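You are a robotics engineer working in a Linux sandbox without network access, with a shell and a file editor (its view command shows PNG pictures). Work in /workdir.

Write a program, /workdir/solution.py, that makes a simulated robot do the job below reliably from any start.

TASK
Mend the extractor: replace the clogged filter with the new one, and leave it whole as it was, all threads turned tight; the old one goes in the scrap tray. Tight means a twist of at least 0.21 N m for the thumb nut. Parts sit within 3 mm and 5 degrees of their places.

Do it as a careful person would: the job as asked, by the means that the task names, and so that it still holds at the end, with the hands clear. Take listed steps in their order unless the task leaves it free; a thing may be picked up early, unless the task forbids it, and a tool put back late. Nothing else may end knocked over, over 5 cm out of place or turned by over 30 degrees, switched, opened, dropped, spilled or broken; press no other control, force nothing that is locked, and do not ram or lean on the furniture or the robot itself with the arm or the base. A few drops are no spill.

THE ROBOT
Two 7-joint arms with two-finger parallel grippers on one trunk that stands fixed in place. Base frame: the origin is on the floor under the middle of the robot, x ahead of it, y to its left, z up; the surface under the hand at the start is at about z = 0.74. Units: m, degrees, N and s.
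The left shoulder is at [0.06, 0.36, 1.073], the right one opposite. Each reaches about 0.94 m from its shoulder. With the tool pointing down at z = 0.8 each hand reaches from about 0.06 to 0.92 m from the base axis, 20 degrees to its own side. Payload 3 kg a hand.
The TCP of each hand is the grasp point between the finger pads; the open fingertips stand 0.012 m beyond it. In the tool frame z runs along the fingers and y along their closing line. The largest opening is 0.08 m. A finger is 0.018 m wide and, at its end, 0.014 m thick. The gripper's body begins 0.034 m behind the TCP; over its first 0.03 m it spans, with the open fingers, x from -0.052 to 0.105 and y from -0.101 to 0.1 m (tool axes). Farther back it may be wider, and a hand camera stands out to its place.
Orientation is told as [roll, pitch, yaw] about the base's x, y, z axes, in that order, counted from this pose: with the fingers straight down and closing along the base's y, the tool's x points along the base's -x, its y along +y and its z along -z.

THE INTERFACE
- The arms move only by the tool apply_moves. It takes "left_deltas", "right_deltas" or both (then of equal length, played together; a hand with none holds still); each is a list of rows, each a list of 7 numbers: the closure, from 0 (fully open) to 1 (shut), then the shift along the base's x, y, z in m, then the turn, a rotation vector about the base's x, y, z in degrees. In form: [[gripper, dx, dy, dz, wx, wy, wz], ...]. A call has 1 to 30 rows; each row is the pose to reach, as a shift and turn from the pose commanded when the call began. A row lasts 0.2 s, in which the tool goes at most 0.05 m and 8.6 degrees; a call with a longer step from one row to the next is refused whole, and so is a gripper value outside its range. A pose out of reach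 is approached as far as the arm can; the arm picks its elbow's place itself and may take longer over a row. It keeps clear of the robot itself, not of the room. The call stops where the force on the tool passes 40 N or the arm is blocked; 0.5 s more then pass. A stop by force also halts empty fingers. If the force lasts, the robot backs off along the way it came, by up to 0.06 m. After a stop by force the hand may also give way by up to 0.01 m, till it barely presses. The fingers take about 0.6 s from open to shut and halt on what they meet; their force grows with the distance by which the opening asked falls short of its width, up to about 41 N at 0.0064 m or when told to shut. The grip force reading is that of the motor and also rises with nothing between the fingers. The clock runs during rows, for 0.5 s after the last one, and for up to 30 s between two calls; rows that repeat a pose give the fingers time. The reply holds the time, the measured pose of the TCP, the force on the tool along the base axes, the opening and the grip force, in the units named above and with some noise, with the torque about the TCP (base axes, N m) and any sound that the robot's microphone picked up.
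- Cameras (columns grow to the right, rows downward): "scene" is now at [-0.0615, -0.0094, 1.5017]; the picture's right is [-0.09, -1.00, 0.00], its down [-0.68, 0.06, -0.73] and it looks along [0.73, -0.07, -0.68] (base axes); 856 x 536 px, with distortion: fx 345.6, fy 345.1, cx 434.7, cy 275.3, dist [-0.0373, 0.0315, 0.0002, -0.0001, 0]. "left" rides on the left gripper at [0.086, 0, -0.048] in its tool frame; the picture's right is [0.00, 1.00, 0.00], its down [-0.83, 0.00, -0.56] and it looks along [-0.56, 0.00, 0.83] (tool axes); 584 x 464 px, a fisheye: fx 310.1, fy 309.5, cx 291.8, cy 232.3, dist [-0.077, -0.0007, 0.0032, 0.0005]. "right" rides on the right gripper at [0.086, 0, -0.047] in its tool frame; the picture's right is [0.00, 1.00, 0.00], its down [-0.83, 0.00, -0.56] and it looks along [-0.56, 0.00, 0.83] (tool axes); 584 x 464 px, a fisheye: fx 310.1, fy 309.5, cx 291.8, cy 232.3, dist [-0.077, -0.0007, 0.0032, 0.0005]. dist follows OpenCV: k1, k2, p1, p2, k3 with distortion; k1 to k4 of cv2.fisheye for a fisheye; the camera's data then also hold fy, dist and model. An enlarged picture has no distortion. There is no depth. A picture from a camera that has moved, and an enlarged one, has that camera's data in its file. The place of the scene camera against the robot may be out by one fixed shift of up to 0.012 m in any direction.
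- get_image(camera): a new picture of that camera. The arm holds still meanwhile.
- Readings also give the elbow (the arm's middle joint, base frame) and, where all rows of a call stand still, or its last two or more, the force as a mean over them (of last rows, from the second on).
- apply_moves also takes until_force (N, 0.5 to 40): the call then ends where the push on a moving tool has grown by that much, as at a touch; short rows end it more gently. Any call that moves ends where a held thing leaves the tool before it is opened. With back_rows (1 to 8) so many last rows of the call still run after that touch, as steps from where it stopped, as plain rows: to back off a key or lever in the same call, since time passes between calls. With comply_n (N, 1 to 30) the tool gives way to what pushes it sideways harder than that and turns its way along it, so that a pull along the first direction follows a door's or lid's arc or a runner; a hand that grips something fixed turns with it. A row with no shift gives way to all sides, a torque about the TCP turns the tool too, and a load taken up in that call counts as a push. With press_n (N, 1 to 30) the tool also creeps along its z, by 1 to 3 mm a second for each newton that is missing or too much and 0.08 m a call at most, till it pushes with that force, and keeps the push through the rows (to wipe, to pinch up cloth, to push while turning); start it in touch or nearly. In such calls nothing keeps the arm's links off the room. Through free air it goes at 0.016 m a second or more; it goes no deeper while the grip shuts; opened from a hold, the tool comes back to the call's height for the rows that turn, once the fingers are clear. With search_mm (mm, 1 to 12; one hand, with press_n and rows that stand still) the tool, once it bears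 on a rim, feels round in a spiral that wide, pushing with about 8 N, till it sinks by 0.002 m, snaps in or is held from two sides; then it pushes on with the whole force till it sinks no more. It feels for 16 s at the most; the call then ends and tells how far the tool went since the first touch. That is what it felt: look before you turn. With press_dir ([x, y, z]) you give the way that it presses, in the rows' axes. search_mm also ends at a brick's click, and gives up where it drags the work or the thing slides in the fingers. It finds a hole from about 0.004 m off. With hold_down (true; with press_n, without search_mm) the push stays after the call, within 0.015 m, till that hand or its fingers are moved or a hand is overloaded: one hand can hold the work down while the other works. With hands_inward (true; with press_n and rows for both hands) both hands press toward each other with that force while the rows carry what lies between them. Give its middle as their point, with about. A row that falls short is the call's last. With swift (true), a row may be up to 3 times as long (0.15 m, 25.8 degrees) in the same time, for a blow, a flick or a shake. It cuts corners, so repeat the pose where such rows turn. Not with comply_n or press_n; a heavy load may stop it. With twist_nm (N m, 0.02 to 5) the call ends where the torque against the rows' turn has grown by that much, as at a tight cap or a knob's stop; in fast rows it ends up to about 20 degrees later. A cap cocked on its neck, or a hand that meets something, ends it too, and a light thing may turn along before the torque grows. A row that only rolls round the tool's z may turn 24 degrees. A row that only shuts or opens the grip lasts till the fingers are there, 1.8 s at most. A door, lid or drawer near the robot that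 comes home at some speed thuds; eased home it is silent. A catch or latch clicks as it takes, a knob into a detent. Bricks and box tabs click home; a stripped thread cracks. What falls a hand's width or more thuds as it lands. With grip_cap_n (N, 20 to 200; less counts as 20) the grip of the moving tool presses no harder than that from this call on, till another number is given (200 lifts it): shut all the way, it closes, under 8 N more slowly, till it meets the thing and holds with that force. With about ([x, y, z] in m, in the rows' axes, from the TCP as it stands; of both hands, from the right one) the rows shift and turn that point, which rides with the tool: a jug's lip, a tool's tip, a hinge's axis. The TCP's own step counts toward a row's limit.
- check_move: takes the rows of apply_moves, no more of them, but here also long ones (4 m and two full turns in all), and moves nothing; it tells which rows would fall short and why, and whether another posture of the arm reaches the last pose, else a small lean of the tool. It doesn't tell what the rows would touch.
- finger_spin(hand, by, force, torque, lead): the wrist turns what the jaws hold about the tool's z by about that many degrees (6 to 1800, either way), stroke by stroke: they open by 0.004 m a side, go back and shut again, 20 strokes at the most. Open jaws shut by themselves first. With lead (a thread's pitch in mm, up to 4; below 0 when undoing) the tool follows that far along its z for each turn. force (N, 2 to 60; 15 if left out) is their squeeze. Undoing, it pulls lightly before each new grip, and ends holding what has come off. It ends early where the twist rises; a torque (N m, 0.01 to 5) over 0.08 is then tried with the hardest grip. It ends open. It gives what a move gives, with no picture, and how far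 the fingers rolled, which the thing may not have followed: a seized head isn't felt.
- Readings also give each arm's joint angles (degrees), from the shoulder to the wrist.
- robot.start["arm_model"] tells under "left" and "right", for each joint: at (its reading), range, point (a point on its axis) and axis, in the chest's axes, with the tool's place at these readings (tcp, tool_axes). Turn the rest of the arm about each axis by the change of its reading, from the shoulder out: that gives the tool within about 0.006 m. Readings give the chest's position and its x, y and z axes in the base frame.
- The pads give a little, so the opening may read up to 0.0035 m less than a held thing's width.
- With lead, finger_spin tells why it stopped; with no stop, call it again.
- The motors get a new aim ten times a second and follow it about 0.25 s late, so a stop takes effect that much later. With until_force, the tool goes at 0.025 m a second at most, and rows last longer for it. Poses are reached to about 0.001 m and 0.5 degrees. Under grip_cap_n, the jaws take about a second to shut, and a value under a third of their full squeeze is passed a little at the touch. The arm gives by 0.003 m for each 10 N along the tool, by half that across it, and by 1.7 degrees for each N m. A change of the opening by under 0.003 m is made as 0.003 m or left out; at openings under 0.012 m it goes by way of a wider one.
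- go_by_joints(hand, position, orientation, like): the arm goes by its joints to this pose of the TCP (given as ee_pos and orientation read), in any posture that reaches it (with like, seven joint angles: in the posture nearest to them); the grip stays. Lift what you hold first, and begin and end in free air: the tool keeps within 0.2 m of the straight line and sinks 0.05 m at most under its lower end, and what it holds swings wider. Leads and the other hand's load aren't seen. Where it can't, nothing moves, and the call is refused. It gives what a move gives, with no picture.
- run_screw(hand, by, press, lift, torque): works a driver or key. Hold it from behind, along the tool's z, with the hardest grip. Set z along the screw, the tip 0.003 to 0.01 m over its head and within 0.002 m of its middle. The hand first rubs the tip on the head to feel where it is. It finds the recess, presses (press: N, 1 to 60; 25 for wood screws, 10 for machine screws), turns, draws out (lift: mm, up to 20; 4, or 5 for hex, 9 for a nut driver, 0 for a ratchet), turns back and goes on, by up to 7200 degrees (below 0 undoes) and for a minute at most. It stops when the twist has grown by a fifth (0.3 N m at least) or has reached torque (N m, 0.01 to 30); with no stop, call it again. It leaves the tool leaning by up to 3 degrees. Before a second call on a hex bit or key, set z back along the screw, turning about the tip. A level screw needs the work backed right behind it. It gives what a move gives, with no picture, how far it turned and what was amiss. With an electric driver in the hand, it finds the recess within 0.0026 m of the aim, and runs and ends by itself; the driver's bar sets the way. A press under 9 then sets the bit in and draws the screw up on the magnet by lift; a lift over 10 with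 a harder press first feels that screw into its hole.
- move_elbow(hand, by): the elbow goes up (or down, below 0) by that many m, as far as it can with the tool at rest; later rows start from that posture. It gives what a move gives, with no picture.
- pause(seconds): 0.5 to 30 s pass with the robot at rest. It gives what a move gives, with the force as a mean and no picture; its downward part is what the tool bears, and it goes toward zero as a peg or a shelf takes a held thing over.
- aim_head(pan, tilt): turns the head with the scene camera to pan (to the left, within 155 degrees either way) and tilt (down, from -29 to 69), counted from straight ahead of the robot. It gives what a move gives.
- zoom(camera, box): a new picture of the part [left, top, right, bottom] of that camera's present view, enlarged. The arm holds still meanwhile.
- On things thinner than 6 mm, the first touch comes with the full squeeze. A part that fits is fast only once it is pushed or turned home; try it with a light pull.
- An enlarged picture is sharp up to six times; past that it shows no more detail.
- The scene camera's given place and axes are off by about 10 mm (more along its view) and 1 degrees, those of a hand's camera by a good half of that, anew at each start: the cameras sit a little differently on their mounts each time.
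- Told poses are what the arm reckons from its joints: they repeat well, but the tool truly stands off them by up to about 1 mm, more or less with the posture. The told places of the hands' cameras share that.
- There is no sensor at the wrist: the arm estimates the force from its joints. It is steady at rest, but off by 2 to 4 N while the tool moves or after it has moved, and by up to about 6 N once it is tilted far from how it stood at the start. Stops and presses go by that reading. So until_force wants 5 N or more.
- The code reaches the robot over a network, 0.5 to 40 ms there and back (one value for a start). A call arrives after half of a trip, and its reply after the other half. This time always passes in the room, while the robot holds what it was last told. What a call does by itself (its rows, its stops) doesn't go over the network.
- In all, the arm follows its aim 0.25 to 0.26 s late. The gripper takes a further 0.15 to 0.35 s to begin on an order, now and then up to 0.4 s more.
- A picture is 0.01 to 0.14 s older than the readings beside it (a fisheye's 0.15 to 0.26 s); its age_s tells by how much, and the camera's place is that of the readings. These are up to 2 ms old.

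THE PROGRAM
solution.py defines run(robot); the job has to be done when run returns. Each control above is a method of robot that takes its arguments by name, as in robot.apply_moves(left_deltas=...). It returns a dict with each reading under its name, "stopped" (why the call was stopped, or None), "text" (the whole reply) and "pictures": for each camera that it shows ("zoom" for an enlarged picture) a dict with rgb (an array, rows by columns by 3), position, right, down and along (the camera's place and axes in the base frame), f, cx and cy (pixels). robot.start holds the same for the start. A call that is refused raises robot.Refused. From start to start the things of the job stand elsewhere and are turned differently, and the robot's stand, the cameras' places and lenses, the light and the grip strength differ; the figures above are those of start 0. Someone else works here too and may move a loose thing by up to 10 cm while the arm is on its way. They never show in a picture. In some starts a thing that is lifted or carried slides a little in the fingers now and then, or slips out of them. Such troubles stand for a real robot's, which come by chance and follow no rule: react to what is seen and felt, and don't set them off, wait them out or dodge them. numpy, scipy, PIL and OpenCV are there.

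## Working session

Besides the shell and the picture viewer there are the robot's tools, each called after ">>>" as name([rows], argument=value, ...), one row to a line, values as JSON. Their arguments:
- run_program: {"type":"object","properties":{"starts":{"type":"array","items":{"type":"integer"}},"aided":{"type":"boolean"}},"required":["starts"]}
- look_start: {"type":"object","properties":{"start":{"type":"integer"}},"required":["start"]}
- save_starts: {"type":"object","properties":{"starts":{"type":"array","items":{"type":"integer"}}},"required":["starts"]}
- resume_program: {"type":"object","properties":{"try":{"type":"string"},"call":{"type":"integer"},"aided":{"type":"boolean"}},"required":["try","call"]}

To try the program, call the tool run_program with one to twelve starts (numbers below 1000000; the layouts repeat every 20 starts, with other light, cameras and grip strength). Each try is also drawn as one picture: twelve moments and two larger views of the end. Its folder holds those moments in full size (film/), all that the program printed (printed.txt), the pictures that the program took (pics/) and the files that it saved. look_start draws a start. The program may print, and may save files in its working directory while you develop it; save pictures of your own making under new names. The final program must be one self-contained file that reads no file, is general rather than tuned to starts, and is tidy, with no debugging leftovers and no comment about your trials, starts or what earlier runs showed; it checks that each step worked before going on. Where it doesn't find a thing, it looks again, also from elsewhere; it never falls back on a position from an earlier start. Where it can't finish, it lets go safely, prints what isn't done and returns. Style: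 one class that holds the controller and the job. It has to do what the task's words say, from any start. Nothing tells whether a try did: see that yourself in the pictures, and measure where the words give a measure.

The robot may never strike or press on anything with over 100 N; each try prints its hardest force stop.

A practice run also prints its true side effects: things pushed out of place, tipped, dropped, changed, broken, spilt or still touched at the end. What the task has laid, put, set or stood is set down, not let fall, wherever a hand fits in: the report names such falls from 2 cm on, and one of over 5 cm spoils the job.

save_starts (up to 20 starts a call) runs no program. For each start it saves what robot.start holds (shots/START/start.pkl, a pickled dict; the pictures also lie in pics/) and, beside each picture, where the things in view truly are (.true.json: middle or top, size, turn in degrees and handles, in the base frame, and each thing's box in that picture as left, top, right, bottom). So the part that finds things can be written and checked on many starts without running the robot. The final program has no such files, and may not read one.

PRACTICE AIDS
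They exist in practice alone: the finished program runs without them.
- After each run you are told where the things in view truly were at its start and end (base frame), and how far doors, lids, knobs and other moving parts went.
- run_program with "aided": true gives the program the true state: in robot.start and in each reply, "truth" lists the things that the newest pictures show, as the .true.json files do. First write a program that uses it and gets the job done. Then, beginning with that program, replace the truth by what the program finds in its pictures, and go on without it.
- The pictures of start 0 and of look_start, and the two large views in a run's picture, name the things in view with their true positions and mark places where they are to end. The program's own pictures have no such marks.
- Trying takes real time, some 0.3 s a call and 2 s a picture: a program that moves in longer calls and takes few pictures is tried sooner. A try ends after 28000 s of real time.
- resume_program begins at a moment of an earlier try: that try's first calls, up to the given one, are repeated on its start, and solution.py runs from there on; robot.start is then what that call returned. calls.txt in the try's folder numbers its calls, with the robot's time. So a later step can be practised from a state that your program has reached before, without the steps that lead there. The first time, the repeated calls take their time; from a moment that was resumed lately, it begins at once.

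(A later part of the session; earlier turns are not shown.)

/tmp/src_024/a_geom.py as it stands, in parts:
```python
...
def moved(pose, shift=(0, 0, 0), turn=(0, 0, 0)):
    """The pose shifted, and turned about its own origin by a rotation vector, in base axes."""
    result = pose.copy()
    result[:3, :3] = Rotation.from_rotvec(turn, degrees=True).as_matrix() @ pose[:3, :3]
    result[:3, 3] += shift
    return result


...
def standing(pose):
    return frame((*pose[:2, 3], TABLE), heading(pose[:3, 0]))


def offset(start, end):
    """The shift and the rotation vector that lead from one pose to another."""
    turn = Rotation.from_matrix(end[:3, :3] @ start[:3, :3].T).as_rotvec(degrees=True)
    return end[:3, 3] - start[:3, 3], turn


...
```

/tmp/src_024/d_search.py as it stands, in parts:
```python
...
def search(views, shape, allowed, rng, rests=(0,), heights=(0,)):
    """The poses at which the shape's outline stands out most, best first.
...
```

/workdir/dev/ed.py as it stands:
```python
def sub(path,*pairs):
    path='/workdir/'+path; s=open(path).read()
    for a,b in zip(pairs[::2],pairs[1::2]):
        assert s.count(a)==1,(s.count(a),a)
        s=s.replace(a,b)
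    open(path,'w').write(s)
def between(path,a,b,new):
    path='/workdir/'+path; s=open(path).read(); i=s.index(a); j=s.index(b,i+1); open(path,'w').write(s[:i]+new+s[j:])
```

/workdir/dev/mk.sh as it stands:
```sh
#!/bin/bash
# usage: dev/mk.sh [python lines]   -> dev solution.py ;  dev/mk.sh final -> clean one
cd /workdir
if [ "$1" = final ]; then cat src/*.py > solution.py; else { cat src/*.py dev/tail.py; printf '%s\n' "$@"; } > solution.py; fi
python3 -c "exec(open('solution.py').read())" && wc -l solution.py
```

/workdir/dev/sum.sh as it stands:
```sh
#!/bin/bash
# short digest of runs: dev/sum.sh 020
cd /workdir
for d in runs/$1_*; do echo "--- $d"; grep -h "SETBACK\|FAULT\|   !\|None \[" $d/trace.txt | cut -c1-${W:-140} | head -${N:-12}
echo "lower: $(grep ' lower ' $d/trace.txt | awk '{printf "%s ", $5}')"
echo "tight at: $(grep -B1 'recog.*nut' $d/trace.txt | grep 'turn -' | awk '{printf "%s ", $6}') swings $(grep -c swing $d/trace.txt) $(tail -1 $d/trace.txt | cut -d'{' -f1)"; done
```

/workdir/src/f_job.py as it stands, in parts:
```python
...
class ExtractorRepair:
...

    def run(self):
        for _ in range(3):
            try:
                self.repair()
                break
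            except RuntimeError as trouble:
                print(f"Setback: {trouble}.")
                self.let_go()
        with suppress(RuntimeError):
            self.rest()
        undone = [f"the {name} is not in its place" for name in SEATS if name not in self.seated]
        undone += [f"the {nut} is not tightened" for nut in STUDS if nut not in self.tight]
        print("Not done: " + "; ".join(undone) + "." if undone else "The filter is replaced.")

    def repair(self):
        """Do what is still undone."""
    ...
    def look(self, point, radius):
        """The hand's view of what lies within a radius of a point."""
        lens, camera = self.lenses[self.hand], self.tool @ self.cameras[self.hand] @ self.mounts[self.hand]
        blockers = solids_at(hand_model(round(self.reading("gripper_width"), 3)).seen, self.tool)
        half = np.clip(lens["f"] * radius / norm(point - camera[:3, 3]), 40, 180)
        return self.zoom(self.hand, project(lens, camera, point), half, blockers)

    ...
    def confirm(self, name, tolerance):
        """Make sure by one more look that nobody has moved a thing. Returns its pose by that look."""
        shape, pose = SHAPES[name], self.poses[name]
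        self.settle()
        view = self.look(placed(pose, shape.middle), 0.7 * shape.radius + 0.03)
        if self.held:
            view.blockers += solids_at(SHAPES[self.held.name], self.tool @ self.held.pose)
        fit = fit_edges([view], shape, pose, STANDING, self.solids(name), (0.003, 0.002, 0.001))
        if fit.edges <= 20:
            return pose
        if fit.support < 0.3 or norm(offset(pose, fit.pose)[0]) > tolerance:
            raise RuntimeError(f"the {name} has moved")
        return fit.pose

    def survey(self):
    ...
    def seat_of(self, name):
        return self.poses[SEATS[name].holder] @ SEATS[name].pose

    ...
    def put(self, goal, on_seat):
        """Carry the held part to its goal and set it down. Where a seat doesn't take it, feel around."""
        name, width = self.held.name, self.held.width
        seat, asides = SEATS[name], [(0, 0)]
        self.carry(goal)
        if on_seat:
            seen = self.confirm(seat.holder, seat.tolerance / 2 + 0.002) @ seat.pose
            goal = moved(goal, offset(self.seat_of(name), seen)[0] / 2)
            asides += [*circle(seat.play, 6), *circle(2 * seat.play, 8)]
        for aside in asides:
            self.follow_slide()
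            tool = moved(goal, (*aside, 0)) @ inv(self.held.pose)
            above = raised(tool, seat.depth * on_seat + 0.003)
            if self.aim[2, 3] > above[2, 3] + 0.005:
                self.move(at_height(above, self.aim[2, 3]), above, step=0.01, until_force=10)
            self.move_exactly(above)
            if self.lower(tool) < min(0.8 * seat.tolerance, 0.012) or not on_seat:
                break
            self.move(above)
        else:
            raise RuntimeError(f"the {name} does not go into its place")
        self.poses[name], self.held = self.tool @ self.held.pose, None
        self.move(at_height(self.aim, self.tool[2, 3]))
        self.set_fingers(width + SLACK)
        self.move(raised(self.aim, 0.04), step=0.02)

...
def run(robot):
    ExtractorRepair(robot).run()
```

```bash
cd /workdir; N=5 dev/sum.sh 024
```

```text
--- runs/024_start500
 732  687.4 l    ! left hand would fall short: row 6 (row 6: joint 5 at its end (1 is at the shoulder); short by 0.036 m and 0.0 degrees; an
 739  687.4 l    ! left hand would fall short: row 6 (row 6: joint 5 at its end (1 is at the shoulder); short by 0.033 m and 0.0 degrees; an
 744  695.3 l SETBACK RuntimeError: the new filter has moved
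 884  720.9 l    ! left hand would fall short: row 6 (row 6: joint 2, 5 at its end (1 is at the shoulder); short by 0.014 m and 1.0 degrees;
 892  720.9 l    ! left hand would fall short: row 6 (row 6: joint 2, 5 at its end (1 is at the shoulder); short by 0.013 m and 1.0 degrees;
lower: 0.5 0.3 0.4 -0.5 0.2 -0.2 0.0 4.6 4.4 5.2 4.6 4.1 0.2 3.6 4.4 3.7 0.2 
tight at: 39 36  swings 10 1510 1439.8 r end cpu 38 elbow 0.395 
--- runs/024_start501
 636  652.4 l    ! left hand would fall short: row 6 (row 6: joint 2, 5 at its end (1 is at the shoulder); short by 0.013 m and 1.0 degrees;
lower: -0.0 1.0 0.1 -0.3 -1.1 0.4 4.7 4.6 0.9 4.1 4.2 0.3 
tight at: 39 39  swings 6 1160 1328.2 r end cpu 33 elbow 0.4749 
--- runs/024_start503
 637  659.3 l    ! left hand would fall short: row 6 (row 6: joint 2, 5 at its end (1 is at the shoulder); short by 0.049 m and 1.0 degrees;
 638  659.3 l    ! left hand would fall short: row 6 (row 6: joint 5 at its end (1 is at the shoulder); short by 0.014 m and 0.0 degrees; an
 652  659.3 l    ! left hand would fall short: row 6 (row 6: joint 2, 5 at its end (1 is at the shoulder); short by 0.047 m and 1.0 degrees;
 653  659.3 l    ! left hand would fall short: row 6 (row 6: joint 5 at its end (1 is at the shoulder); short by 0.013 m and 0.0 degrees; an
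lower: 0.6 0.9 0.1 0.5 -0.3 0.4 0.1 0.2 
tight at: 45 33  swings 8 1094 1263.2 r end cpu 33 elbow 0.4108 
--- runs/024_start505
 618  634.6 l    ! left hand would fall short: row 6 (row 6: joint 2, 5 at its end (1 is at the shoulder); short by 0.033 m and 1.0 degrees;
lower: -0.1 0.8 -0.7 -0.9 -0.6 0.2 0.3 0.5 
tight at: 45 39  swings 7 1066 1230.6 r end cpu 32 elbow 0.3772 
--- runs/024_start508
 576  644.2 l    ! left hand would fall short: row 6 (row 6: joint 2, 5 at its end (1 is at the shoulder); short by 0.037 m and 1.0 degrees;
 577  644.2 l    ! left hand would fall short: row 6 (row 6: joint 5 at its end (1 is at the shoulder); short by 0.033 m and 0.0 degrees; an
 585  644.2 l    ! left hand would fall short: row 6 (row 6: joint 2, 5 at its end (1 is at the shoulder); short by 0.036 m and 1.0 degrees;
 586  644.2 l    ! left hand would fall short: row 6 (row 6: joint 5 at its end (1 is at the shoulder); short by 0.029 m and 0.0 degrees; an
 591  652.1 l SETBACK RuntimeError: the new filter has moved
lower: -0.3 -0.3 0.6 0.3 -0.6 -0.3 3.9 3.9 -0.2 3.9 4.4 0.4 
tight at: 36 39  swings 7 1279 1335.8 r end cpu 38 elbow 0.3638 
--- runs/024_start509
 624  634.9 l    ! left hand would fall short: row 6 (row 6: joint 5 at its end (1 is at the shoulder); short by 0.051 m and 0.0 degrees; an
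 630  634.9 l    ! left hand would fall short: row 6 (row 6: joint 5 at its end (1 is at the shoulder); short by 0.046 m and 0.0 degrees; an
lower: 1.0 0.4 -0.3 -0.7 -0.2 0.5 0.6 0.4 
tight at: 42 33  swings 7 1111 1247.6 r end cpu 32 elbow 0.3719 
--- runs/024_start510
 612  636.3 l    ! left hand would fall short: row 6, 7 (row 6: joint 6, 7 at its end (1 is at the shoulder); short by 0.112 m and 0.0 degre
 629  636.3 l    ! left hand would fall short: row 6 (row 6: joint 2, 5 at its end (1 is at the shoulder); short by 0.037 m and 1.0 degrees;
 630  636.3 l    ! left hand would fall short: row 6, 7 (row 6: joint 5 at its end (1 is at the shoulder); short by 0.091 m and 0.0 degrees;
 631  636.3 l    ! left hand would fall short: row 6, 7 (row 6: joint 6, 7 at its end (1 is at the shoulder); short by 0.109 m and 0.0 degre
 632  636.3 l    ! left hand would fall short: row 6 (row 6: joint 2, 5 at its end (1 is at the shoulder); short by 0.036 m and 1.0 degrees;
lower: 0.6 0.4 -0.3 -1.0 1.0 0.9 -0.2 0.4 
tight at: 48 33  swings 8 1090 1234.0 r end cpu 32 elbow 0.3921 
--- runs/024_start513
 665  665.1 l    ! left hand would fall short: row 6, 7 (row 6: joint 2, 5 at its end (1 is at the shoulder); short by 0.072 m and 1.0 degre
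 666  665.1 l    ! left hand would fall short: row 6, 7 (row 6: joint 5 at its end (1 is at the shoulder); short by 0.096 m and 0.0 degrees;
 681  665.1 l    ! left hand would fall short: row 6, 7 (row 6: joint 2, 5 at its end (1 is at the shoulder); short by 0.071 m and 1.0 degre
 682  665.1 l    ! left hand would fall short: row 6, 7 (row 6: joint 5 at its end (1 is at the shoulder); short by 0.093 m and 0.0 degrees;
lower: 0.2 -0.4 0.1 -1.5 -0.9 0.6 0.5 0.1 
tight at: 36 36  swings 8 1143 1259.5 r end cpu 35 elbow 0.383 
--- runs/024_start515
lower: 0.4 0.3 -0.1 -1.6 -0.3 0.3 0.6 4.4 0.6 
tight at: 39 39  swings 7 1110 1235.9 r end cpu 30 elbow 0.37 
--- runs/024_start517
 617  628.5 l    ! left hand would fall short: row 6, 7 (row 6: joint 2, 5 at its end (1 is at the shoulder); short by 0.067 m and 0.0 degre
lower: 0.4 0.4 0.1 -1.0 -1.4 -0.4 4.7 5.3 0.6 -0.3 
tight at: 39 33  swings 6 1145 1257.3 l end cpu 33 elbow 0.385 
--- runs/024_start518
lower: -0.1 -0.5 -0.8 -0.6 -0.8 0.2 3.6 4.1 -0.2 -0.2 
tight at: 45 45  swings 10 1122 1310.7 r end cpu 32 elbow 0.3689 
--- runs/024_start519
 723  676.8 l    ! left hand would fall short: row 6 (row 6: joint 5 at its end (1 is at the shoulder); short by 0.032 m and 0.0 degrees; an
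lower: 0.3 0.2 -0.5 -0.5 0.6 -0.5 0.7 0.5 0.0 
tight at: 39 39  swings 7 1198 1277.5 r end cpu 33 elbow 0.41 
```

View /workdir/runs/024_start500/film.png

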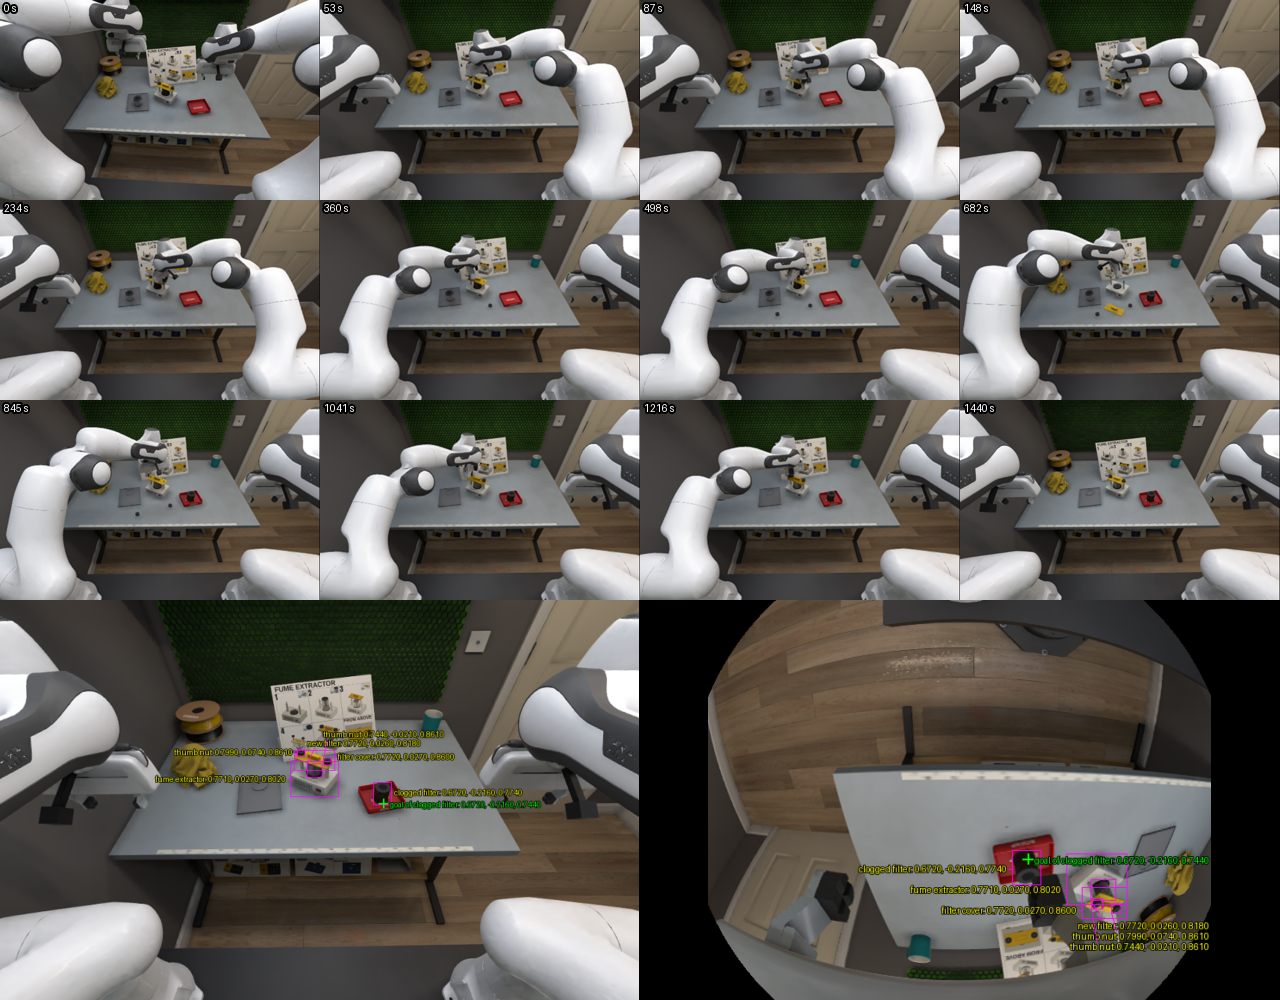

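```bash
cd /workdir; cat > dev/t11.py <<'EOF'
import sys,re,glob
import numpy as np
for pat in sys.argv[1:]:
  for tr in sorted(glob.glob('runs/%s*/trace.txt'%pat)):
    L=open(tr).read().split('\n'); cur=None; out=[]
    for l in L:
        if '== ' in l:
            if cur and cur['n']>0: out.append(cur)
            cur=dict(n=0) if re.search(r'bring \w+ nut True',l) else None
        if cur is None: continue
        m=re.search(r'plan pitch \S+ q \S+ from \[.* y(\S+) t\S+\] to \[.* y(\S+) t\S+\] direct',l)
        if m: cur.update(n=0,hand=l.split()[2],y0=float(m.group(1)),y1=float(m.group(2)),ih=[])
        m=re.search(r'confirm extractor \S+ (\S+) \[(.*?)\]',l)
        if m: cur['c']=m.group(2).split()[:2]
        m=re.search(r'confirm \w+ nut \S+ (\S+) \[(.*?)\]',l)
        if m: cur['cn']=m.group(2).split()[:2]
        m=re.search(r'inhand \S+ (\S+) \[(.*?)\]',l)
        if m and 'ih' in cur and len(cur['ih'])<2: cur['ih'].append(' '.join(m.group(2).split()[::2]))
        if ' lower ' in l: cur['n']+=1
    for c in out:
        if c['n']>1: print(tr[5:17],c['hand'],'tries',c['n'],'dir',(c['n']-2)*60,'rel',round(((c['n']-2)*60-c['y1']+180)%360-180),'yaw %.0f>%.0f'%(c['y0'],c['y1']),'cn',c.get('cn'),'ce',c.get('c'),c['ih'])
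EOF
python3 dev/t11.py 020 021 022 023 024
```

```text
020_start200 r tries 7 dir 300 rel -109 yaw 58>49 cn ['0.3', '0.7'] ce ['0.8', '-0.3'] ['-0. -0.4', '0.2 -0.1']
020_start205 l tries 3 dir 60 rel 160 yaw -90>-100 cn ['0.2', '-0.2'] ce ['0.1', '1.'] ['-0.5 -0.6', '-0.2 0.1']
021_start208 l tries 4 dir 120 rel -172 yaw -62>-68 cn ['0.', '0.1'] ce ['0.1', '-1.4'] ['0.3 -0.4', '-0.3 0.1']
022_start306 r tries 5 dir 180 rel 142 yaw 61>38 cn ['-0.1', '0.4'] ce ['1.4', '0.3'] ['0.9 -1.1', '-0.3 0.2']
022_start311 l tries 3 dir 60 rel 131 yaw -61>-71 cn ['0.', '-0.4'] ce ['1.2', '-0.9'] ['-0.4 -1.1', '0. -0.']
022_start312 l tries 4 dir 120 rel 169 yaw -59>-49 cn ['0.1', '-0.1'] ce ['1.2', '-1.4'] ['-0.4 -0.4', '-0.4 0.1']
022_start315 l tries 3 dir 60 rel -176 yaw -121>-124 cn ['-0.1', '-1.'] ce ['-1.3', '-1.2'] ['0.2 -0.8', '0.4 3.2']
023_start405 l tries 3 dir 60 rel 159 yaw -87>-99 cn ['-0.2', '-0.7'] ce ['-0.1', '-1.7'] ['0. -0.5', '-0.3 0.1']
023_start407 l tries 3 dir 60 rel 154 yaw -58>-94 cn ['0.3', '-0.'] ce ['-0.3', '-1.4'] ['0.2 -0.6', '0. 0.']
023_start417 l tries 4 dir 120 rel 169 yaw -62>-49 cn ['0.3', '-1.3'] ce ['1.3', '-0.3'] ['-1. -1.1', '-0.3 0.1']
023_start419 l tries 3 dir 60 rel 140 yaw -90>-80 cn ['-0.2', '-0.3'] ce ['0.2', '-1.5'] ['0.1 -0.2', '-0.3 0.1']
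024_start500 r tries 6 dir 240 rel 164 yaw 60>76 cn ['0.1', '0.1'] ce ['0.2', '0.9'] ['-0.7 -0.9', '-0.1 0.']
024_start500 l tries 4 dir 120 rel -135 yaw -89>-105 cn ['-0.2', '-0.4'] ce ['-0.5', '-1.'] ['-0.9 -0.8', '0.5 -0.2']
024_start501 l tries 3 dir 60 rel 173 yaw -120>-113 cn ['0.1', '-0.5'] ce ['-0.3', '-0.4'] ['-0.2 -0.3', '-0.4 0.2']
024_start501 l tries 3 dir 60 rel 174 yaw -92>-114 cn ['0.2', '-0.6'] ce ['0.6', '-0.4'] ['-0.2 -0.8', '-0.3 0.2']
024_start508 l tries 3 dir 60 rel 162 yaw -90>-102 cn ['-1.', '-0.3'] ce ['0.6', '-0.7'] ['0.2 -1.2', '-0.5 0.2']
024_start508 l tries 3 dir 60 rel 162 yaw -92>-102 cn ['-0.7', '-0.5'] ce ['0.', '0.9'] ['-0.2 -0.7', '0.6 -0.3']
024_start515 l tries 2 dir 0 rel 125 yaw -121>-125 cn ['-0.2', '-0.4'] ce ['-0.7', '-1.2'] ['-0.2 -0.1', '-0.3 0.1']
024_start517 l tries 3 dir 60 rel 110 yaw -60>-50 cn ['0.1', '-0.4'] ce ['1.6', '-0.6'] ['0.4 -0.4', '0.9 -0.4']
024_start518 l tries 3 dir 60 rel 157 yaw -90>-97 cn ['-0.2', '0.4'] ce ['-0.1', '-1.1'] ['0.6 -1.2', '-0.3 0.1']
```

```bash
cd /workdir; cat >> dev/t11.py <<'EOF'
    for c in out:
        if 'c' in c and 'cn' in c:
            a=np.radians(c['y1']); R=np.array([[-np.cos(a),-np.sin(a)],[-np.sin(a),np.cos(a)]]); b=np.radians(c['y0']); R0=np.array([[-np.cos(b),-np.sin(b)],[-np.sin(b),np.cos(b)]])
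            ALL.append([c['n'],*R@np.array(c['c'],float),*R0@np.array(c['cn'],float),*map(float,c['ih'][0].split())])
ALL=np.array(ALL); np.set_printoptions(precision=2,suppress=True)
for k in (ALL[:,0]==1,ALL[:,0]>1): print('N',k.sum(),'mean',ALL[k].mean(0),'sd',ALL[k].std(0))
EOF
sed -i 's/^for pat in sys.argv\[1:\]:/ALL=[]\nfor pat in sys.argv[1:]:/' dev/t11.py; python3 dev/t11.py 020 021 022 023 024 | tail -2
cat > /tmp/q.py <<'EOF'
import re,glob,numpy as np
np.set_printoptions(precision=2,suppress=True)
R={}
for tr in sorted(glob.glob('/workdir/runs/02[0-3]*/trace.txt')):
    L=open(tr).read().split('\n')
    for i,l in enumerate(L):
        m=re.search(r' (\w)   located (.*) err \[(.*?)\] true yaw \S+ tilt (\d+)',l); p=re.search(r'#\d+ \[(\S+) (\S+) (\S+) ',L[i-1]) if m else None
        if m and p and int(m.group(4))<3:
            e=np.array(m.group(3).split(),float); xy=np.array(p.groups(),float)
            if np.hypot(*e[:2])>4: continue
            s=1 if m.group(1)=='l' else -1; d=xy[:2]-[60,360*s]; d/=np.hypot(*d)
            R.setdefault((m.group(2).split()[-1],m.group(1),'hi' if xy[2]>780 else 'lo'),[]).append([e[:2]@d,s*(e[1]*d[0]-e[0]*d[1]),e[2]])
for k,v in sorted(R.items()): print(k,len(v),np.mean(v,0),np.std(v,0))
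EOF
python3 /tmp/q.py
```

```text
N 60 mean [ 1.   -0.58  0.05 -0.2   0.    0.28 -0.7 ] sd [0.   0.68 0.43 0.29 0.3  0.67 0.4 ]
N 20 mean [ 3.6  -0.94  0.05 -0.39 -0.06 -0.09 -0.68] sd [1.16 0.77 0.48 0.35 0.34 0.47 0.33]
('cover', 'l', 'hi') 38 [ 0.08 -0.08 -0.32] [0.51 0.61 0.2 ]
('cover', 'l', 'lo') 61 [0.09 0.1  0.44] [0.56 0.71 0.47]
('cover', 'r', 'hi') 8 [-0.13 -0.42 -0.41] [0.45 0.19 0.25]
('cover', 'r', 'lo') 9 [-0.24 -0.21  0.5 ] [0.21 0.65 0.  ]
('extractor', 'l', 'hi') 113 [-0.09 -0.18 -0.3 ] [0.79 0.7  0.  ]
('extractor', 'l', 'lo') 131 [-0.17 -0.14 -0.3 ] [0.55 0.61 0.01]
('extractor', 'r', 'hi') 50 [-0.65 -0.5  -0.3 ] [0.34 0.45 0.  ]
('extractor', 'r', 'lo') 38 [-0.02 -0.46 -0.3 ] [0.58 0.69 0.  ]
('filter', 'l', 'hi') 24 [ 0.03 -0.05 -0.62] [0.57 0.69 0.38]
('filter', 'l', 'lo') 21 [-0.16 -0.05 -0.84] [0.66 0.58 0.55]
('filter', 'r', 'hi') 19 [ 0.04 -0.02 -0.57] [0.42 0.65 0.25]
('filter', 'r', 'lo') 100 [ 0.02 -0.17 -0.53] [0.38 0.4  0.33]
('nut', 'l', 'hi') 155 [ 0.06 -0.03  0.11] [0.54 0.69 0.23]
('nut', 'l', 'lo') 80 [-0.    0.2   0.68] [0.66 0.71 1.29]
('nut', 'r', 'hi') 36 [-0.06 -0.24 -0.15] [0.37 0.49 0.22]
('nut', 'r', 'lo') 22 [-0.27 -0.21  0.5 ] [0.35 0.51 0.  ]
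('tray', 'l', 'lo') 4 [0.21 0.25 0.48] [0.5  1.07 0.48]
('tray', 'r', 'lo') 34 [0.01 0.04 1.21] [1.06 0.85 1.47]
```

```bash
cd /workdir; python3 - <<'EOF'
import sys; sys.path.insert(0,'dev')
from ed import *
sub('src/f_job.py',
'''            seen = self.confirm(seat.holder, seat.tolerance / 2 + 0.002) @ seat.pose
            goal = moved(goal, offset(self.seat_of(name), seen)[0] / 2)
''','''            self.confirm(seat.holder, seat.tolerance / 2 + 0.002)
''',
'''            tool = moved(goal, (*aside, 0)) @ inv(self.held.pose)
''','''            tool = goal @ inv(self.held.pose)
            tool = moved(tool, standing(tool)[:3, :2] @ aside)
''',
'''        """Make sure by one more look that nobody has moved a thing. Returns its pose by that look."""''',
'''        """Make sure by one more look that nobody has moved a thing, if enough of it shows."""''',
'''        if fit.edges <= 20:
            return pose
        if fit.support < 0.3 or norm(offset(pose, fit.pose)[0]) > tolerance:
            raise RuntimeError(f"the {name} has moved")
        return fit.pose
''','''        if fit.edges > 20 and (fit.support < 0.3 or norm(offset(pose, fit.pose)[0]) > tolerance):
            raise RuntimeError(f"the {name} has moved")
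''',
'''    def run(self):
        for _ in range(3):
            try:
                self.repair()
                break
            except RuntimeError as trouble:
''','''    def run(self):
        """Do the job. Whatever goes wrong, end with the hands empty and clear, and tell what is undone."""
        for _ in range(3):
            try:
                self.repair()
                break
            except Exception as trouble:
''')
EOF
dev/mk.sh "DROPS=0.3; SHIFTS=0.03; SEED=5; LIMIT=3600"
```

```text
1475 solution.py
```

>>> run_program(starts=[600,601,602,604,606,608,610,611,612,614,615,616], aided=true)

```text
start 600: the program ran to its end; ended at 3602 s after 3843 calls; force stops 0; side effects: none; picture: runs/025_start600/film.png
truly, at the start (base frame, m): fume extractor middle [0.768, 0.025, 0.802], turned -118.0 degrees; new filter middle [0.684, 0.224, 0.775], turned 39.0 degrees; filter cover middle [0.768, 0.025, 0.86], turned -118.0 degrees; thumb nut middle [0.794, 0.073, 0.861], turned -118.0 degrees; thumb nut middle [0.742, -0.024, 0.861], turned -118.0 degrees; clogged filter middle [0.768, 0.025, 0.818], turned -118.0 degrees; scrap tray inside top [0.672, -0.216, 0.744], turned -77.0 degrees; spares tray middle [0.708, 0.232, 0.744], turned -82.0 degrees; scrap tray middle [0.672, -0.216, 0.755], turned -77.0 degrees; yellow t-shirt middle [0.849, 0.517, 0.772], its own corners (two of the hem, then the upper outer ends) [[0.844, 0.596, 0.741], [0.853, 0.524, 0.741], [0.751, 0.468, 0.741], [0.926, 0.572, 0.741]], the middle of its top edge [0.827, 0.434, 0.745], 20% lying open
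truly, at the end (base frame, m): fume extractor middle [0.77, 0.026, 0.802], turned -120.0 degrees; new filter middle [0.684, 0.224, 0.775], turned 39.0 degrees; filter cover middle [0.545, 0.123, 0.751], turned -120.0 degrees; thumb nut middle [0.594, -0.061, 0.747], turned -17.0 degrees; thumb nut middle [0.518, -0.105, 0.747], turned 16.0 degrees; clogged filter middle [0.674, -0.216, 0.774], turned -113.0 degrees; scrap tray inside top [0.673, -0.216, 0.744], turned -78.0 degrees; spares tray middle [0.708, 0.232, 0.744], turned -82.0 degrees; yellow t-shirt middle [0.849, 0.517, 0.772], its own corners (two of the hem, then the upper outer ends) [[0.844, 0.596, 0.741], [0.853, 0.524, 0.741], [0.751, 0.468, 0.741], [0.926, 0.572, 0.741]], the middle of its top edge [0.827, 0.434, 0.745], 20% lying open
Trying again: the second nut slipped out of the fingers.
Trying again: the hand cannot get at the part.
Trying again: the hand cannot get at the part.
Trying again: stopped in row 6 (right hand): the force on the tool changed by as much as was asked.
Trying again: the second nut does not stay as it is put.
Trying again: the cover slipped out of the fingers.
Trying again: the second nut does not stay as it is put.
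Trying again: the second nut does not stay as it is put.
Trying again: the second nut does not stay as it is put.
Trying again: the second nut does not stay as it is put.
Trying again: the second nut does not stay as it is put.
Setback: the second nut does not stay as it is put.
Trying again: the second nut slipped out of the fingers.
Trying again: the second nut does not stay as it is put.
Trying again: the second nut does not stay as it is put.
Trying again: the second nut does not stay as it is put.
limit

start 601: the program ran to its end; ended at 1038 s after 750 calls; force stops 0; side effects: none; picture: runs/025_start601/film.png
truly, at the start (base frame, m): fume extractor middle [0.754, 0.1, 0.802], turned -130.0 degrees; new filter middle [0.739, 0.312, 0.775], turned 130.0 degrees; filter cover middle [0.754, 0.1, 0.86], turned -130.0 degrees; thumb nut middle [0.79, 0.143, 0.861], turned -130.0 degrees; thumb nut middle [0.719, 0.058, 0.861], turned -130.0 degrees; clogged filter middle [0.754, 0.1, 0.818], turned -130.0 degrees; scrap tray inside top [0.659, -0.114, 0.744], turned -91.0 degrees; scrap tray middle [0.659, -0.114, 0.755], turned -91.0 degrees; spares tray middle [0.746, 0.363, 0.744], turned -64.0 degrees
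truly, at the end (base frame, m): fume extractor middle [0.755, 0.101, 0.802], turned -130.0 degrees; new filter middle [0.739, 0.312, 0.775], turned 130.0 degrees; filter cover middle [0.633, 0.183, 0.751], turned 158.0 degrees; thumb nut middle [0.55, 0.3, 0.747], turned -45.0 degrees; thumb nut middle [0.565, 0.045, 0.747], turned -44.0 degrees; clogged filter middle [0.756, 0.1, 0.818], turned -129.0 degrees; scrap tray inside top [0.659, -0.114, 0.744], turned -91.0 degrees
Trying again: the cover slipped out of the fingers.
Trying again: the hand cannot get at the part.
Trying again: the hand cannot get at the part.
Trying again: the hand cannot get at the part.
Trying again: the hand cannot get at the part.
Setback: the hand cannot get at the part.
Trying again: the hand cannot get at the part.
Trying again: the hand cannot get at the part.
Trying again: the hand cannot get at the part.
Trying again: the hand cannot get at the part.
Trying again: the hand cannot get at the part.
Setback: the hand cannot get at the part.
Trying again: the hand cannot get at the part.
Trying again: the hand cannot get at the part.
Trying again: the hand cannot get at the part.
Trying again: the hand cannot get at the part.
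Trying again: the hand cannot get at the part.
Setback: the hand cannot get at the part.
Not done: the old filter is not in its place; the new filter is not in its place; the cover is not in its place; the first nut is not in its place; the second nut is not in its place; the first nut is not tightened; the second nut is not tightened.

start 602: the program ran to its end; ended at 1282 s after 1147 calls; force stops 0; side effects: none; picture: runs/025_start602/film.png
truly, at the start (base frame, m): fume extractor middle [0.748, 0.062, 0.802], turned -110.0 degrees; new filter middle [0.666, 0.276, 0.775], turned -97.0 degrees; filter cover middle [0.748, 0.062, 0.86], turned -110.0 degrees; thumb nut middle [0.767, 0.113, 0.861], turned -110.0 degrees; thumb nut middle [0.729, 0.01, 0.861], turned -110.0 degrees; clogged filter middle [0.748, 0.062, 0.818], turned -110.0 degrees; scrap tray inside top [0.611, -0.167, 0.744], turned -97.0 degrees; scrap tray middle [0.611, -0.167, 0.755], turned -97.0 degrees; spares tray middle [0.622, 0.281, 0.744], turned -97.0 degrees
truly, at the end (base frame, m): fume extractor middle [0.744, 0.065, 0.802], turned -113.0 degrees; new filter middle [0.745, 0.066, 0.818], turned -98.0 degrees; filter cover middle [0.744, 0.065, 0.86], turned -114.0 degrees; thumb nut middle [0.766, 0.116, 0.861], turned -61.0 degrees; thumb nut middle [0.722, 0.015, 0.861], turned -57.0 degrees; clogged filter middle [0.611, -0.167, 0.774], turned -113.0 degrees; scrap tray inside top [0.611, -0.167, 0.744], turned -97.0 degrees
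Trying again: the cover slipped out of the fingers.
The second nut is tight at 0.42 N m.
The first nut is tight at 0.47 N m.
The filter is replaced.

start 604: the program ran to its end; ended at 3604 s after 2409 calls; force stops 0; side effects: fx nut0 on the floor; picture: runs/025_start604/film.png
truly, at the start (base frame, m): fume extractor middle [0.607, -0.007, 0.802], turned -39.0 degrees; new filter middle [0.674, 0.2, 0.775], turned 41.0 degrees; filter cover middle [0.607, -0.007, 0.86], turned -39.0 degrees; thumb nut middle [0.564, 0.027, 0.861], turned -39.0 degrees; thumb nut middle [0.65, -0.042, 0.861], turned -39.0 degrees; clogged filter middle [0.607, -0.007, 0.818], turned -39.0 degrees; scrap tray inside top [0.738, -0.221, 0.744], turned -91.0 degrees; spares tray middle [0.689, 0.216, 0.744], turned -72.0 degrees; scrap tray middle [0.738, -0.221, 0.755], turned -91.0 degrees
truly, at the end (base frame, m): fume extractor middle [0.606, -0.006, 0.802], turned -40.0 degrees; new filter middle [0.674, 0.2, 0.775], turned 41.0 degrees; filter cover middle [0.549, -0.175, 0.751], turned -60.0 degrees; thumb nut middle [-0.202, 0.254, 0.007], turned -117.0 degrees; thumb nut middle [0.523, 0.147, 0.747], turned 46.0 degrees; clogged filter middle [0.737, -0.22, 0.774], turned -46.0 degrees; scrap tray inside top [0.738, -0.221, 0.744], turned -91.0 degrees; spares tray middle [0.689, 0.216, 0.744], turned -72.0 degrees; scrap tray middle [0.738, -0.221, 0.755], turned -91.0 degrees; fume extractor leaflet middle [1.004, 0.033, 0.873], turned -103.0 degrees
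Trying again: the first nut slipped out of the fingers.
Trying again: the first nut is not to be found.
Trying again: the hand cannot get at the part.
Trying again: the hand cannot get at the part.
Trying again: the hand cannot get at the part.
Trying again: the hand cannot get at the part.
Trying again: the hand cannot get at the part.
Trying again: the first nut has moved.
Trying again: the hand fell short.
Trying again: the first nut is not to be found.
Setback: the first nut is not to be found.
Trying again: the hand cannot get at the part.
Trying again: the first nut is not to be found.
Trying again: the first nut is not to be found.
Trying again: the hand cannot get at the part.
Trying again: the first nut is not to be found.
limit

start 606: the program ran to its end; ended at 3600 s after 3817 calls; force stops 1, the hardest at 46 N; side effects: fx nut1 is still touched; picture: runs/025_start606/film.png
truly, at the start (base frame, m): fume extractor middle [0.672, -0.105, 0.802], turned -157.0 degrees; new filter middle [0.739, 0.102, 0.775], turned -139.0 degrees; filter cover middle [0.672, -0.105, 0.86], turned -157.0 degrees; thumb nut middle [0.723, -0.083, 0.861], turned -157.0 degrees; thumb nut middle [0.622, -0.127, 0.861], turned -157.0 degrees; clogged filter middle [0.672, -0.105, 0.818], turned -157.0 degrees; scrap tray inside top [0.777, -0.351, 0.744], turned -116.0 degrees; spares tray middle [0.77, 0.128, 0.744], turned -82.0 degrees; scrap tray middle [0.777, -0.351, 0.755], turned -116.0 degrees
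truly, at the end (base frame, m): fume extractor middle [0.673, -0.104, 0.802], turned -158.0 degrees; new filter middle [0.739, 0.102, 0.775], turned -139.0 degrees; filter cover middle [0.6, -0.38, 0.751], turned -150.0 degrees; thumb nut middle [0.595, 0.031, 0.747], turned -75.0 degrees; thumb nut middle [0.59, -0.272, 0.757], turned 0.0 degrees; clogged filter middle [0.778, -0.35, 0.774], turned -164.0 degrees; scrap tray inside top [0.777, -0.351, 0.744], turned -116.0 degrees; scrap tray middle [0.777, -0.351, 0.755], turned -116.0 degrees; spares tray middle [0.77, 0.128, 0.744], turned -82.0 degrees
Trying again: the second nut slipped out of the fingers.
Trying again: the second nut does not stay as it is put.
Trying again: the second nut does not stay as it is put.
Trying again: the second nut does not stay as it is put.
Trying again: the second nut does not stay as it is put.
Trying again: the cover slipped out of the fingers.
Trying again: the second nut does not stay as it is put.
Trying again: the second nut does not stay as it is put.
Trying again: the second nut does not stay as it is put.
Trying again: the second nut does not stay as it is put.
Trying again: the second nut does not stay as it is put.
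Setback: stopped in row 4 (right hand): the force on the tool passed its limit at 46 N (the readings are from after the stop).
Trying again: the second nut does not stay as it is put.
limit

start 608: the program ran to its end; ended at 1338 s after 1243 calls; force stops 0; side effects: none; picture: runs/025_start608/film.png
truly, at the start (base frame, m): fume extractor middle [0.652, 0.023, 0.802], turned -85.0 degrees; new filter middle [0.603, 0.168, 0.775], turned -83.0 degrees; filter cover middle [0.652, 0.023, 0.86], turned -85.0 degrees; thumb nut middle [0.647, 0.077, 0.861], turned -85.0 degrees; thumb nut middle [0.657, -0.032, 0.861], turned -85.0 degrees; clogged filter middle [0.652, 0.023, 0.818], turned -85.0 degrees; scrap tray inside top [0.576, -0.278, 0.744], turned -111.0 degrees; scrap tray middle [0.576, -0.278, 0.755], turned -111.0 degrees; spares tray middle [0.603, 0.218, 0.744], turned -78.0 degrees
truly, at the end (base frame, m): fume extractor middle [0.65, 0.021, 0.802], turned -83.0 degrees; new filter middle [0.649, 0.021, 0.818], turned -90.0 degrees; filter cover middle [0.65, 0.022, 0.86], turned -83.0 degrees; thumb nut middle [0.643, 0.076, 0.861], turned -35.0 degrees; thumb nut middle [0.657, -0.033, 0.861], turned -30.0 degrees; clogged filter middle [0.576, -0.278, 0.774], turned -82.0 degrees; scrap tray inside top [0.576, -0.278, 0.744], turned -111.0 degrees
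Trying again: the new filter slipped out of the fingers.
The second nut is tight at 0.42 N m.
The first nut is tight at 0.49 N m.
The filter is replaced.

start 610: the program ran to its end; ended at 1655 s after 1861 calls; force stops 0; side effects: none; picture: runs/025_start610/film.png
truly, at the start (base frame, m): fume extractor middle [0.509, 0.089, 0.802], turned -59.0 degrees; new filter middle [0.563, 0.28, 0.775], turned -79.0 degrees; filter cover middle [0.509, 0.089, 0.86], turned -59.0 degrees; thumb nut middle [0.481, 0.136, 0.861], turned -59.0 degrees; thumb nut middle [0.537, 0.042, 0.861], turned -59.0 degrees; clogged filter middle [0.509, 0.089, 0.818], turned -59.0 degrees; scrap tray inside top [0.632, -0.187, 0.744], turned -95.0 degrees; scrap tray middle [0.632, -0.187, 0.755], turned -95.0 degrees; spares tray middle [0.619, 0.305, 0.744], turned -96.0 degrees; fume extractor leaflet middle [0.926, 0.047, 0.873], turned -87.0 degrees; yellow t-shirt middle [0.749, 0.567, 0.772], its own corners (two of the hem, then the upper outer ends) [[0.745, 0.646, 0.741], [0.753, 0.574, 0.741], [0.651, 0.518, 0.741], [0.826, 0.622, 0.741]], the middle of its top edge [0.727, 0.483, 0.745], 20% lying open
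truly, at the end (base frame, m): fume extractor middle [0.508, 0.087, 0.802], turned -61.0 degrees; new filter middle [0.509, 0.088, 0.818], turned -87.0 degrees; filter cover middle [0.509, 0.087, 0.86], turned -62.0 degrees; thumb nut middle [0.482, 0.135, 0.861], turned -62.0 degrees; thumb nut middle [0.535, 0.039, 0.861], turned -3.0 degrees; clogged filter middle [0.632, -0.187, 0.774], turned -59.0 degrees; scrap tray inside top [0.632, -0.187, 0.744], turned -95.0 degrees
Trying again: the cover slipped out of the fingers.
Trying again: the old filter slipped out of the fingers.
Trying again: the old filter slipped out of the fingers.
Trying again: the old filter slipped out of the fingers.
Trying again: the first nut slipped out of the fingers.
The second nut is tight at 0.41 N m.
The first nut is tight at 0.41 N m.
The filter is replaced.

start 611: the program ran to its end; ended at 1314 s after 1258 calls; force stops 0; side effects: none; picture: runs/025_start611/film.png
truly, at the start (base frame, m): fume extractor middle [0.785, 0.125, 0.802], turned -88.0 degrees; new filter middle [0.643, 0.334, 0.775], turned 13.0 degrees; filter cover middle [0.785, 0.125, 0.86], turned -88.0 degrees; thumb nut middle [0.783, 0.18, 0.861], turned -88.0 degrees; thumb nut middle [0.786, 0.071, 0.861], turned -88.0 degrees; clogged filter middle [0.785, 0.125, 0.818], turned -88.0 degrees; scrap tray inside top [0.731, -0.131, 0.744], turned -97.0 degrees; spares tray middle [0.652, 0.356, 0.744], turned -84.0 degrees; scrap tray middle [0.731, -0.131, 0.755], turned -97.0 degrees
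truly, at the end (base frame, m): fume extractor middle [0.784, 0.123, 0.802], turned -85.0 degrees; new filter middle [0.784, 0.123, 0.818], turned 6.0 degrees; filter cover middle [0.784, 0.123, 0.86], turned -85.0 degrees; thumb nut middle [0.78, 0.178, 0.861], turned -32.0 degrees; thumb nut middle [0.789, 0.069, 0.861], turned -36.0 degrees; clogged filter middle [0.73, -0.131, 0.774], turned -93.0 degrees; scrap tray inside top [0.731, -0.131, 0.744], turned -97.0 degrees
Trying again: the cover has moved.
The second nut is tight at 0.45 N m.
The first nut is tight at 0.43 N m.
The filter is replaced.

start 612: the program ran to its end; ended at 1425 s after 1375 calls; force stops 0; side effects: none; picture: runs/025_start612/film.png
truly, at the start (base frame, m): fume extractor middle [0.496, 0.027, 0.802], turned -36.0 degrees; new filter middle [0.602, 0.27, 0.775], turned 96.0 degrees; filter cover middle [0.496, 0.027, 0.86], turned -36.0 degrees; thumb nut middle [0.452, 0.059, 0.861], turned -36.0 degrees; thumb nut middle [0.541, -0.005, 0.861], turned -36.0 degrees; clogged filter middle [0.496, 0.027, 0.818], turned -36.0 degrees; scrap tray inside top [0.626, -0.237, 0.744], turned -111.0 degrees; spares tray middle [0.646, 0.259, 0.744], turned -77.0 degrees; scrap tray middle [0.626, -0.237, 0.755], turned -111.0 degrees; yellow t-shirt middle [0.749, 0.517, 0.772], its own corners (two of the hem, then the upper outer ends) [[0.745, 0.596, 0.741], [0.753, 0.524, 0.741], [0.651, 0.468, 0.741], [0.826, 0.572, 0.741]], the middle of its top edge [0.727, 0.433, 0.745], 20% lying open
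truly, at the end (base frame, m): fume extractor middle [0.498, 0.027, 0.802], turned -38.0 degrees; new filter middle [0.498, 0.027, 0.818], turned 65.0 degrees; filter cover middle [0.499, 0.027, 0.86], turned -38.0 degrees; thumb nut middle [0.454, 0.061, 0.861], turned 27.0 degrees; thumb nut middle [0.542, -0.006, 0.861], turned 17.0 degrees; clogged filter middle [0.627, -0.237, 0.774], turned -38.0 degrees; scrap tray inside top [0.626, -0.237, 0.744], turned -111.0 degrees
Trying again: the first nut slipped out of the fingers.
Trying again: the new filter slipped out of the fingers.
Trying again: the cover slipped out of the fingers.
The second nut is tight at 0.38 N m.
The first nut is tight at 0.38 N m.
The filter is replaced.

start 614: the program ran to its end; ended at 1286 s after 1179 calls; force stops 0; side effects: none; picture: runs/025_start614/film.png
truly, at the start (base frame, m): fume extractor middle [0.699, 0.099, 0.802], turned -77.0 degrees; new filter middle [0.63, 0.307, 0.775], turned 159.0 degrees; filter cover middle [0.699, 0.099, 0.86], turned -77.0 degrees; thumb nut middle [0.686, 0.153, 0.861], turned -77.0 degrees; thumb nut middle [0.711, 0.045, 0.861], turned -77.0 degrees; clogged filter middle [0.699, 0.099, 0.818], turned -77.0 degrees; scrap tray inside top [0.652, -0.179, 0.744], turned -87.0 degrees; scrap tray middle [0.652, -0.179, 0.755], turned -87.0 degrees; spares tray middle [0.648, 0.309, 0.744], turned -92.0 degrees; fume extractor leaflet middle [0.905, 0.063, 0.873], turned -90.0 degrees
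truly, at the end (base frame, m): fume extractor middle [0.696, 0.098, 0.802], turned -77.0 degrees; new filter middle [0.697, 0.098, 0.818], turned 155.0 degrees; filter cover middle [0.697, 0.098, 0.86], turned -77.0 degrees; thumb nut middle [0.683, 0.151, 0.861], turned -20.0 degrees; thumb nut middle [0.708, 0.044, 0.861], turned -23.0 degrees; clogged filter middle [0.651, -0.178, 0.774], turned -72.0 degrees; scrap tray inside top [0.652, -0.179, 0.744], turned -87.0 degrees
Trying again: the first nut slipped out of the fingers.
The second nut is tight at 0.47 N m.
The first nut is tight at 0.45 N m.
The filter is replaced.

start 615: the program ran to its end; ended at 1341 s after 1260 calls; force stops 0; side effects: none; picture: runs/025_start615/film.png
truly, at the start (base frame, m): fume extractor middle [0.542, 0.058, 0.802], turned -138.0 degrees; new filter middle [0.599, 0.264, 0.775], turned -83.0 degrees; filter cover middle [0.542, 0.058, 0.86], turned -138.0 degrees; thumb nut middle [0.583, 0.095, 0.861], turned -138.0 degrees; thumb nut middle [0.501, 0.022, 0.861], turned -138.0 degrees; clogged filter middle [0.542, 0.058, 0.818], turned -138.0 degrees; scrap tray inside top [0.635, -0.176, 0.744], turned -102.0 degrees; scrap tray middle [0.635, -0.176, 0.755], turned -102.0 degrees; spares tray middle [0.554, 0.259, 0.744], turned -83.0 degrees; yellow t-shirt middle [0.749, 0.567, 0.772], its own corners (two of the hem, then the upper outer ends) [[0.744, 0.646, 0.741], [0.753, 0.574, 0.741], [0.651, 0.518, 0.741], [0.826, 0.622, 0.741]], the middle of its top edge [0.727, 0.483, 0.745], 20% lying open
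truly, at the end (base frame, m): fume extractor middle [0.542, 0.061, 0.802], turned -139.0 degrees; new filter middle [0.543, 0.061, 0.818], turned -79.0 degrees; filter cover middle [0.541, 0.061, 0.86], turned -138.0 degrees; thumb nut middle [0.583, 0.098, 0.861], turned -56.0 degrees; thumb nut middle [0.5, 0.025, 0.861], turned -82.0 degrees; clogged filter middle [0.635, -0.177, 0.774], turned -133.0 degrees; scrap tray inside top [0.636, -0.177, 0.744], turned -102.0 degrees
Trying again: the cover slipped out of the fingers.
Trying again: the old filter slipped out of the fingers.
The second nut is tight at 0.42 N m.
The first nut is tight at 0.42 N m.
The filter is replaced.

start 616: the program ran to its end; ended at 1567 s after 1502 calls; force stops 0; side effects: none; picture: runs/025_start616/film.png
truly, at the start (base frame, m): fume extractor middle [0.675, 0.029, 0.802], turned -57.0 degrees; new filter middle [0.616, 0.343, 0.775], turned -91.0 degrees; filter cover middle [0.675, 0.029, 0.86], turned -57.0 degrees; thumb nut middle [0.645, 0.075, 0.861], turned -57.0 degrees; thumb nut middle [0.705, -0.017, 0.861], turned -57.0 degrees; clogged filter middle [0.675, 0.029, 0.818], turned -57.0 degrees; scrap tray inside top [0.635, -0.19, 0.744], turned -86.0 degrees; scrap tray middle [0.635, -0.19, 0.755], turned -86.0 degrees; spares tray middle [0.652, 0.309, 0.744], turned -102.0 degrees
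truly, at the end (base frame, m): fume extractor middle [0.677, 0.029, 0.802], turned -61.0 degrees; new filter middle [0.677, 0.028, 0.818], turned -88.0 degrees; filter cover middle [0.678, 0.03, 0.86], turned -61.0 degrees; thumb nut middle [0.65, 0.077, 0.861], turned -92.0 degrees; thumb nut middle [0.704, -0.019, 0.861], turned -32.0 degrees; clogged filter middle [0.635, -0.19, 0.774], turned -57.0 degrees; scrap tray inside top [0.635, -0.19, 0.744], turned -86.0 degrees
Trying again: the new filter slipped out of the fingers.
Trying again: the cover has moved.
Trying again: the first nut slipped out of the fingers.
Trying again: the second nut slipped out of the fingers.
The second nut is tight at 0.41 N m.
The first nut is tight at 0.39 N m.
The filter is replaced.
```

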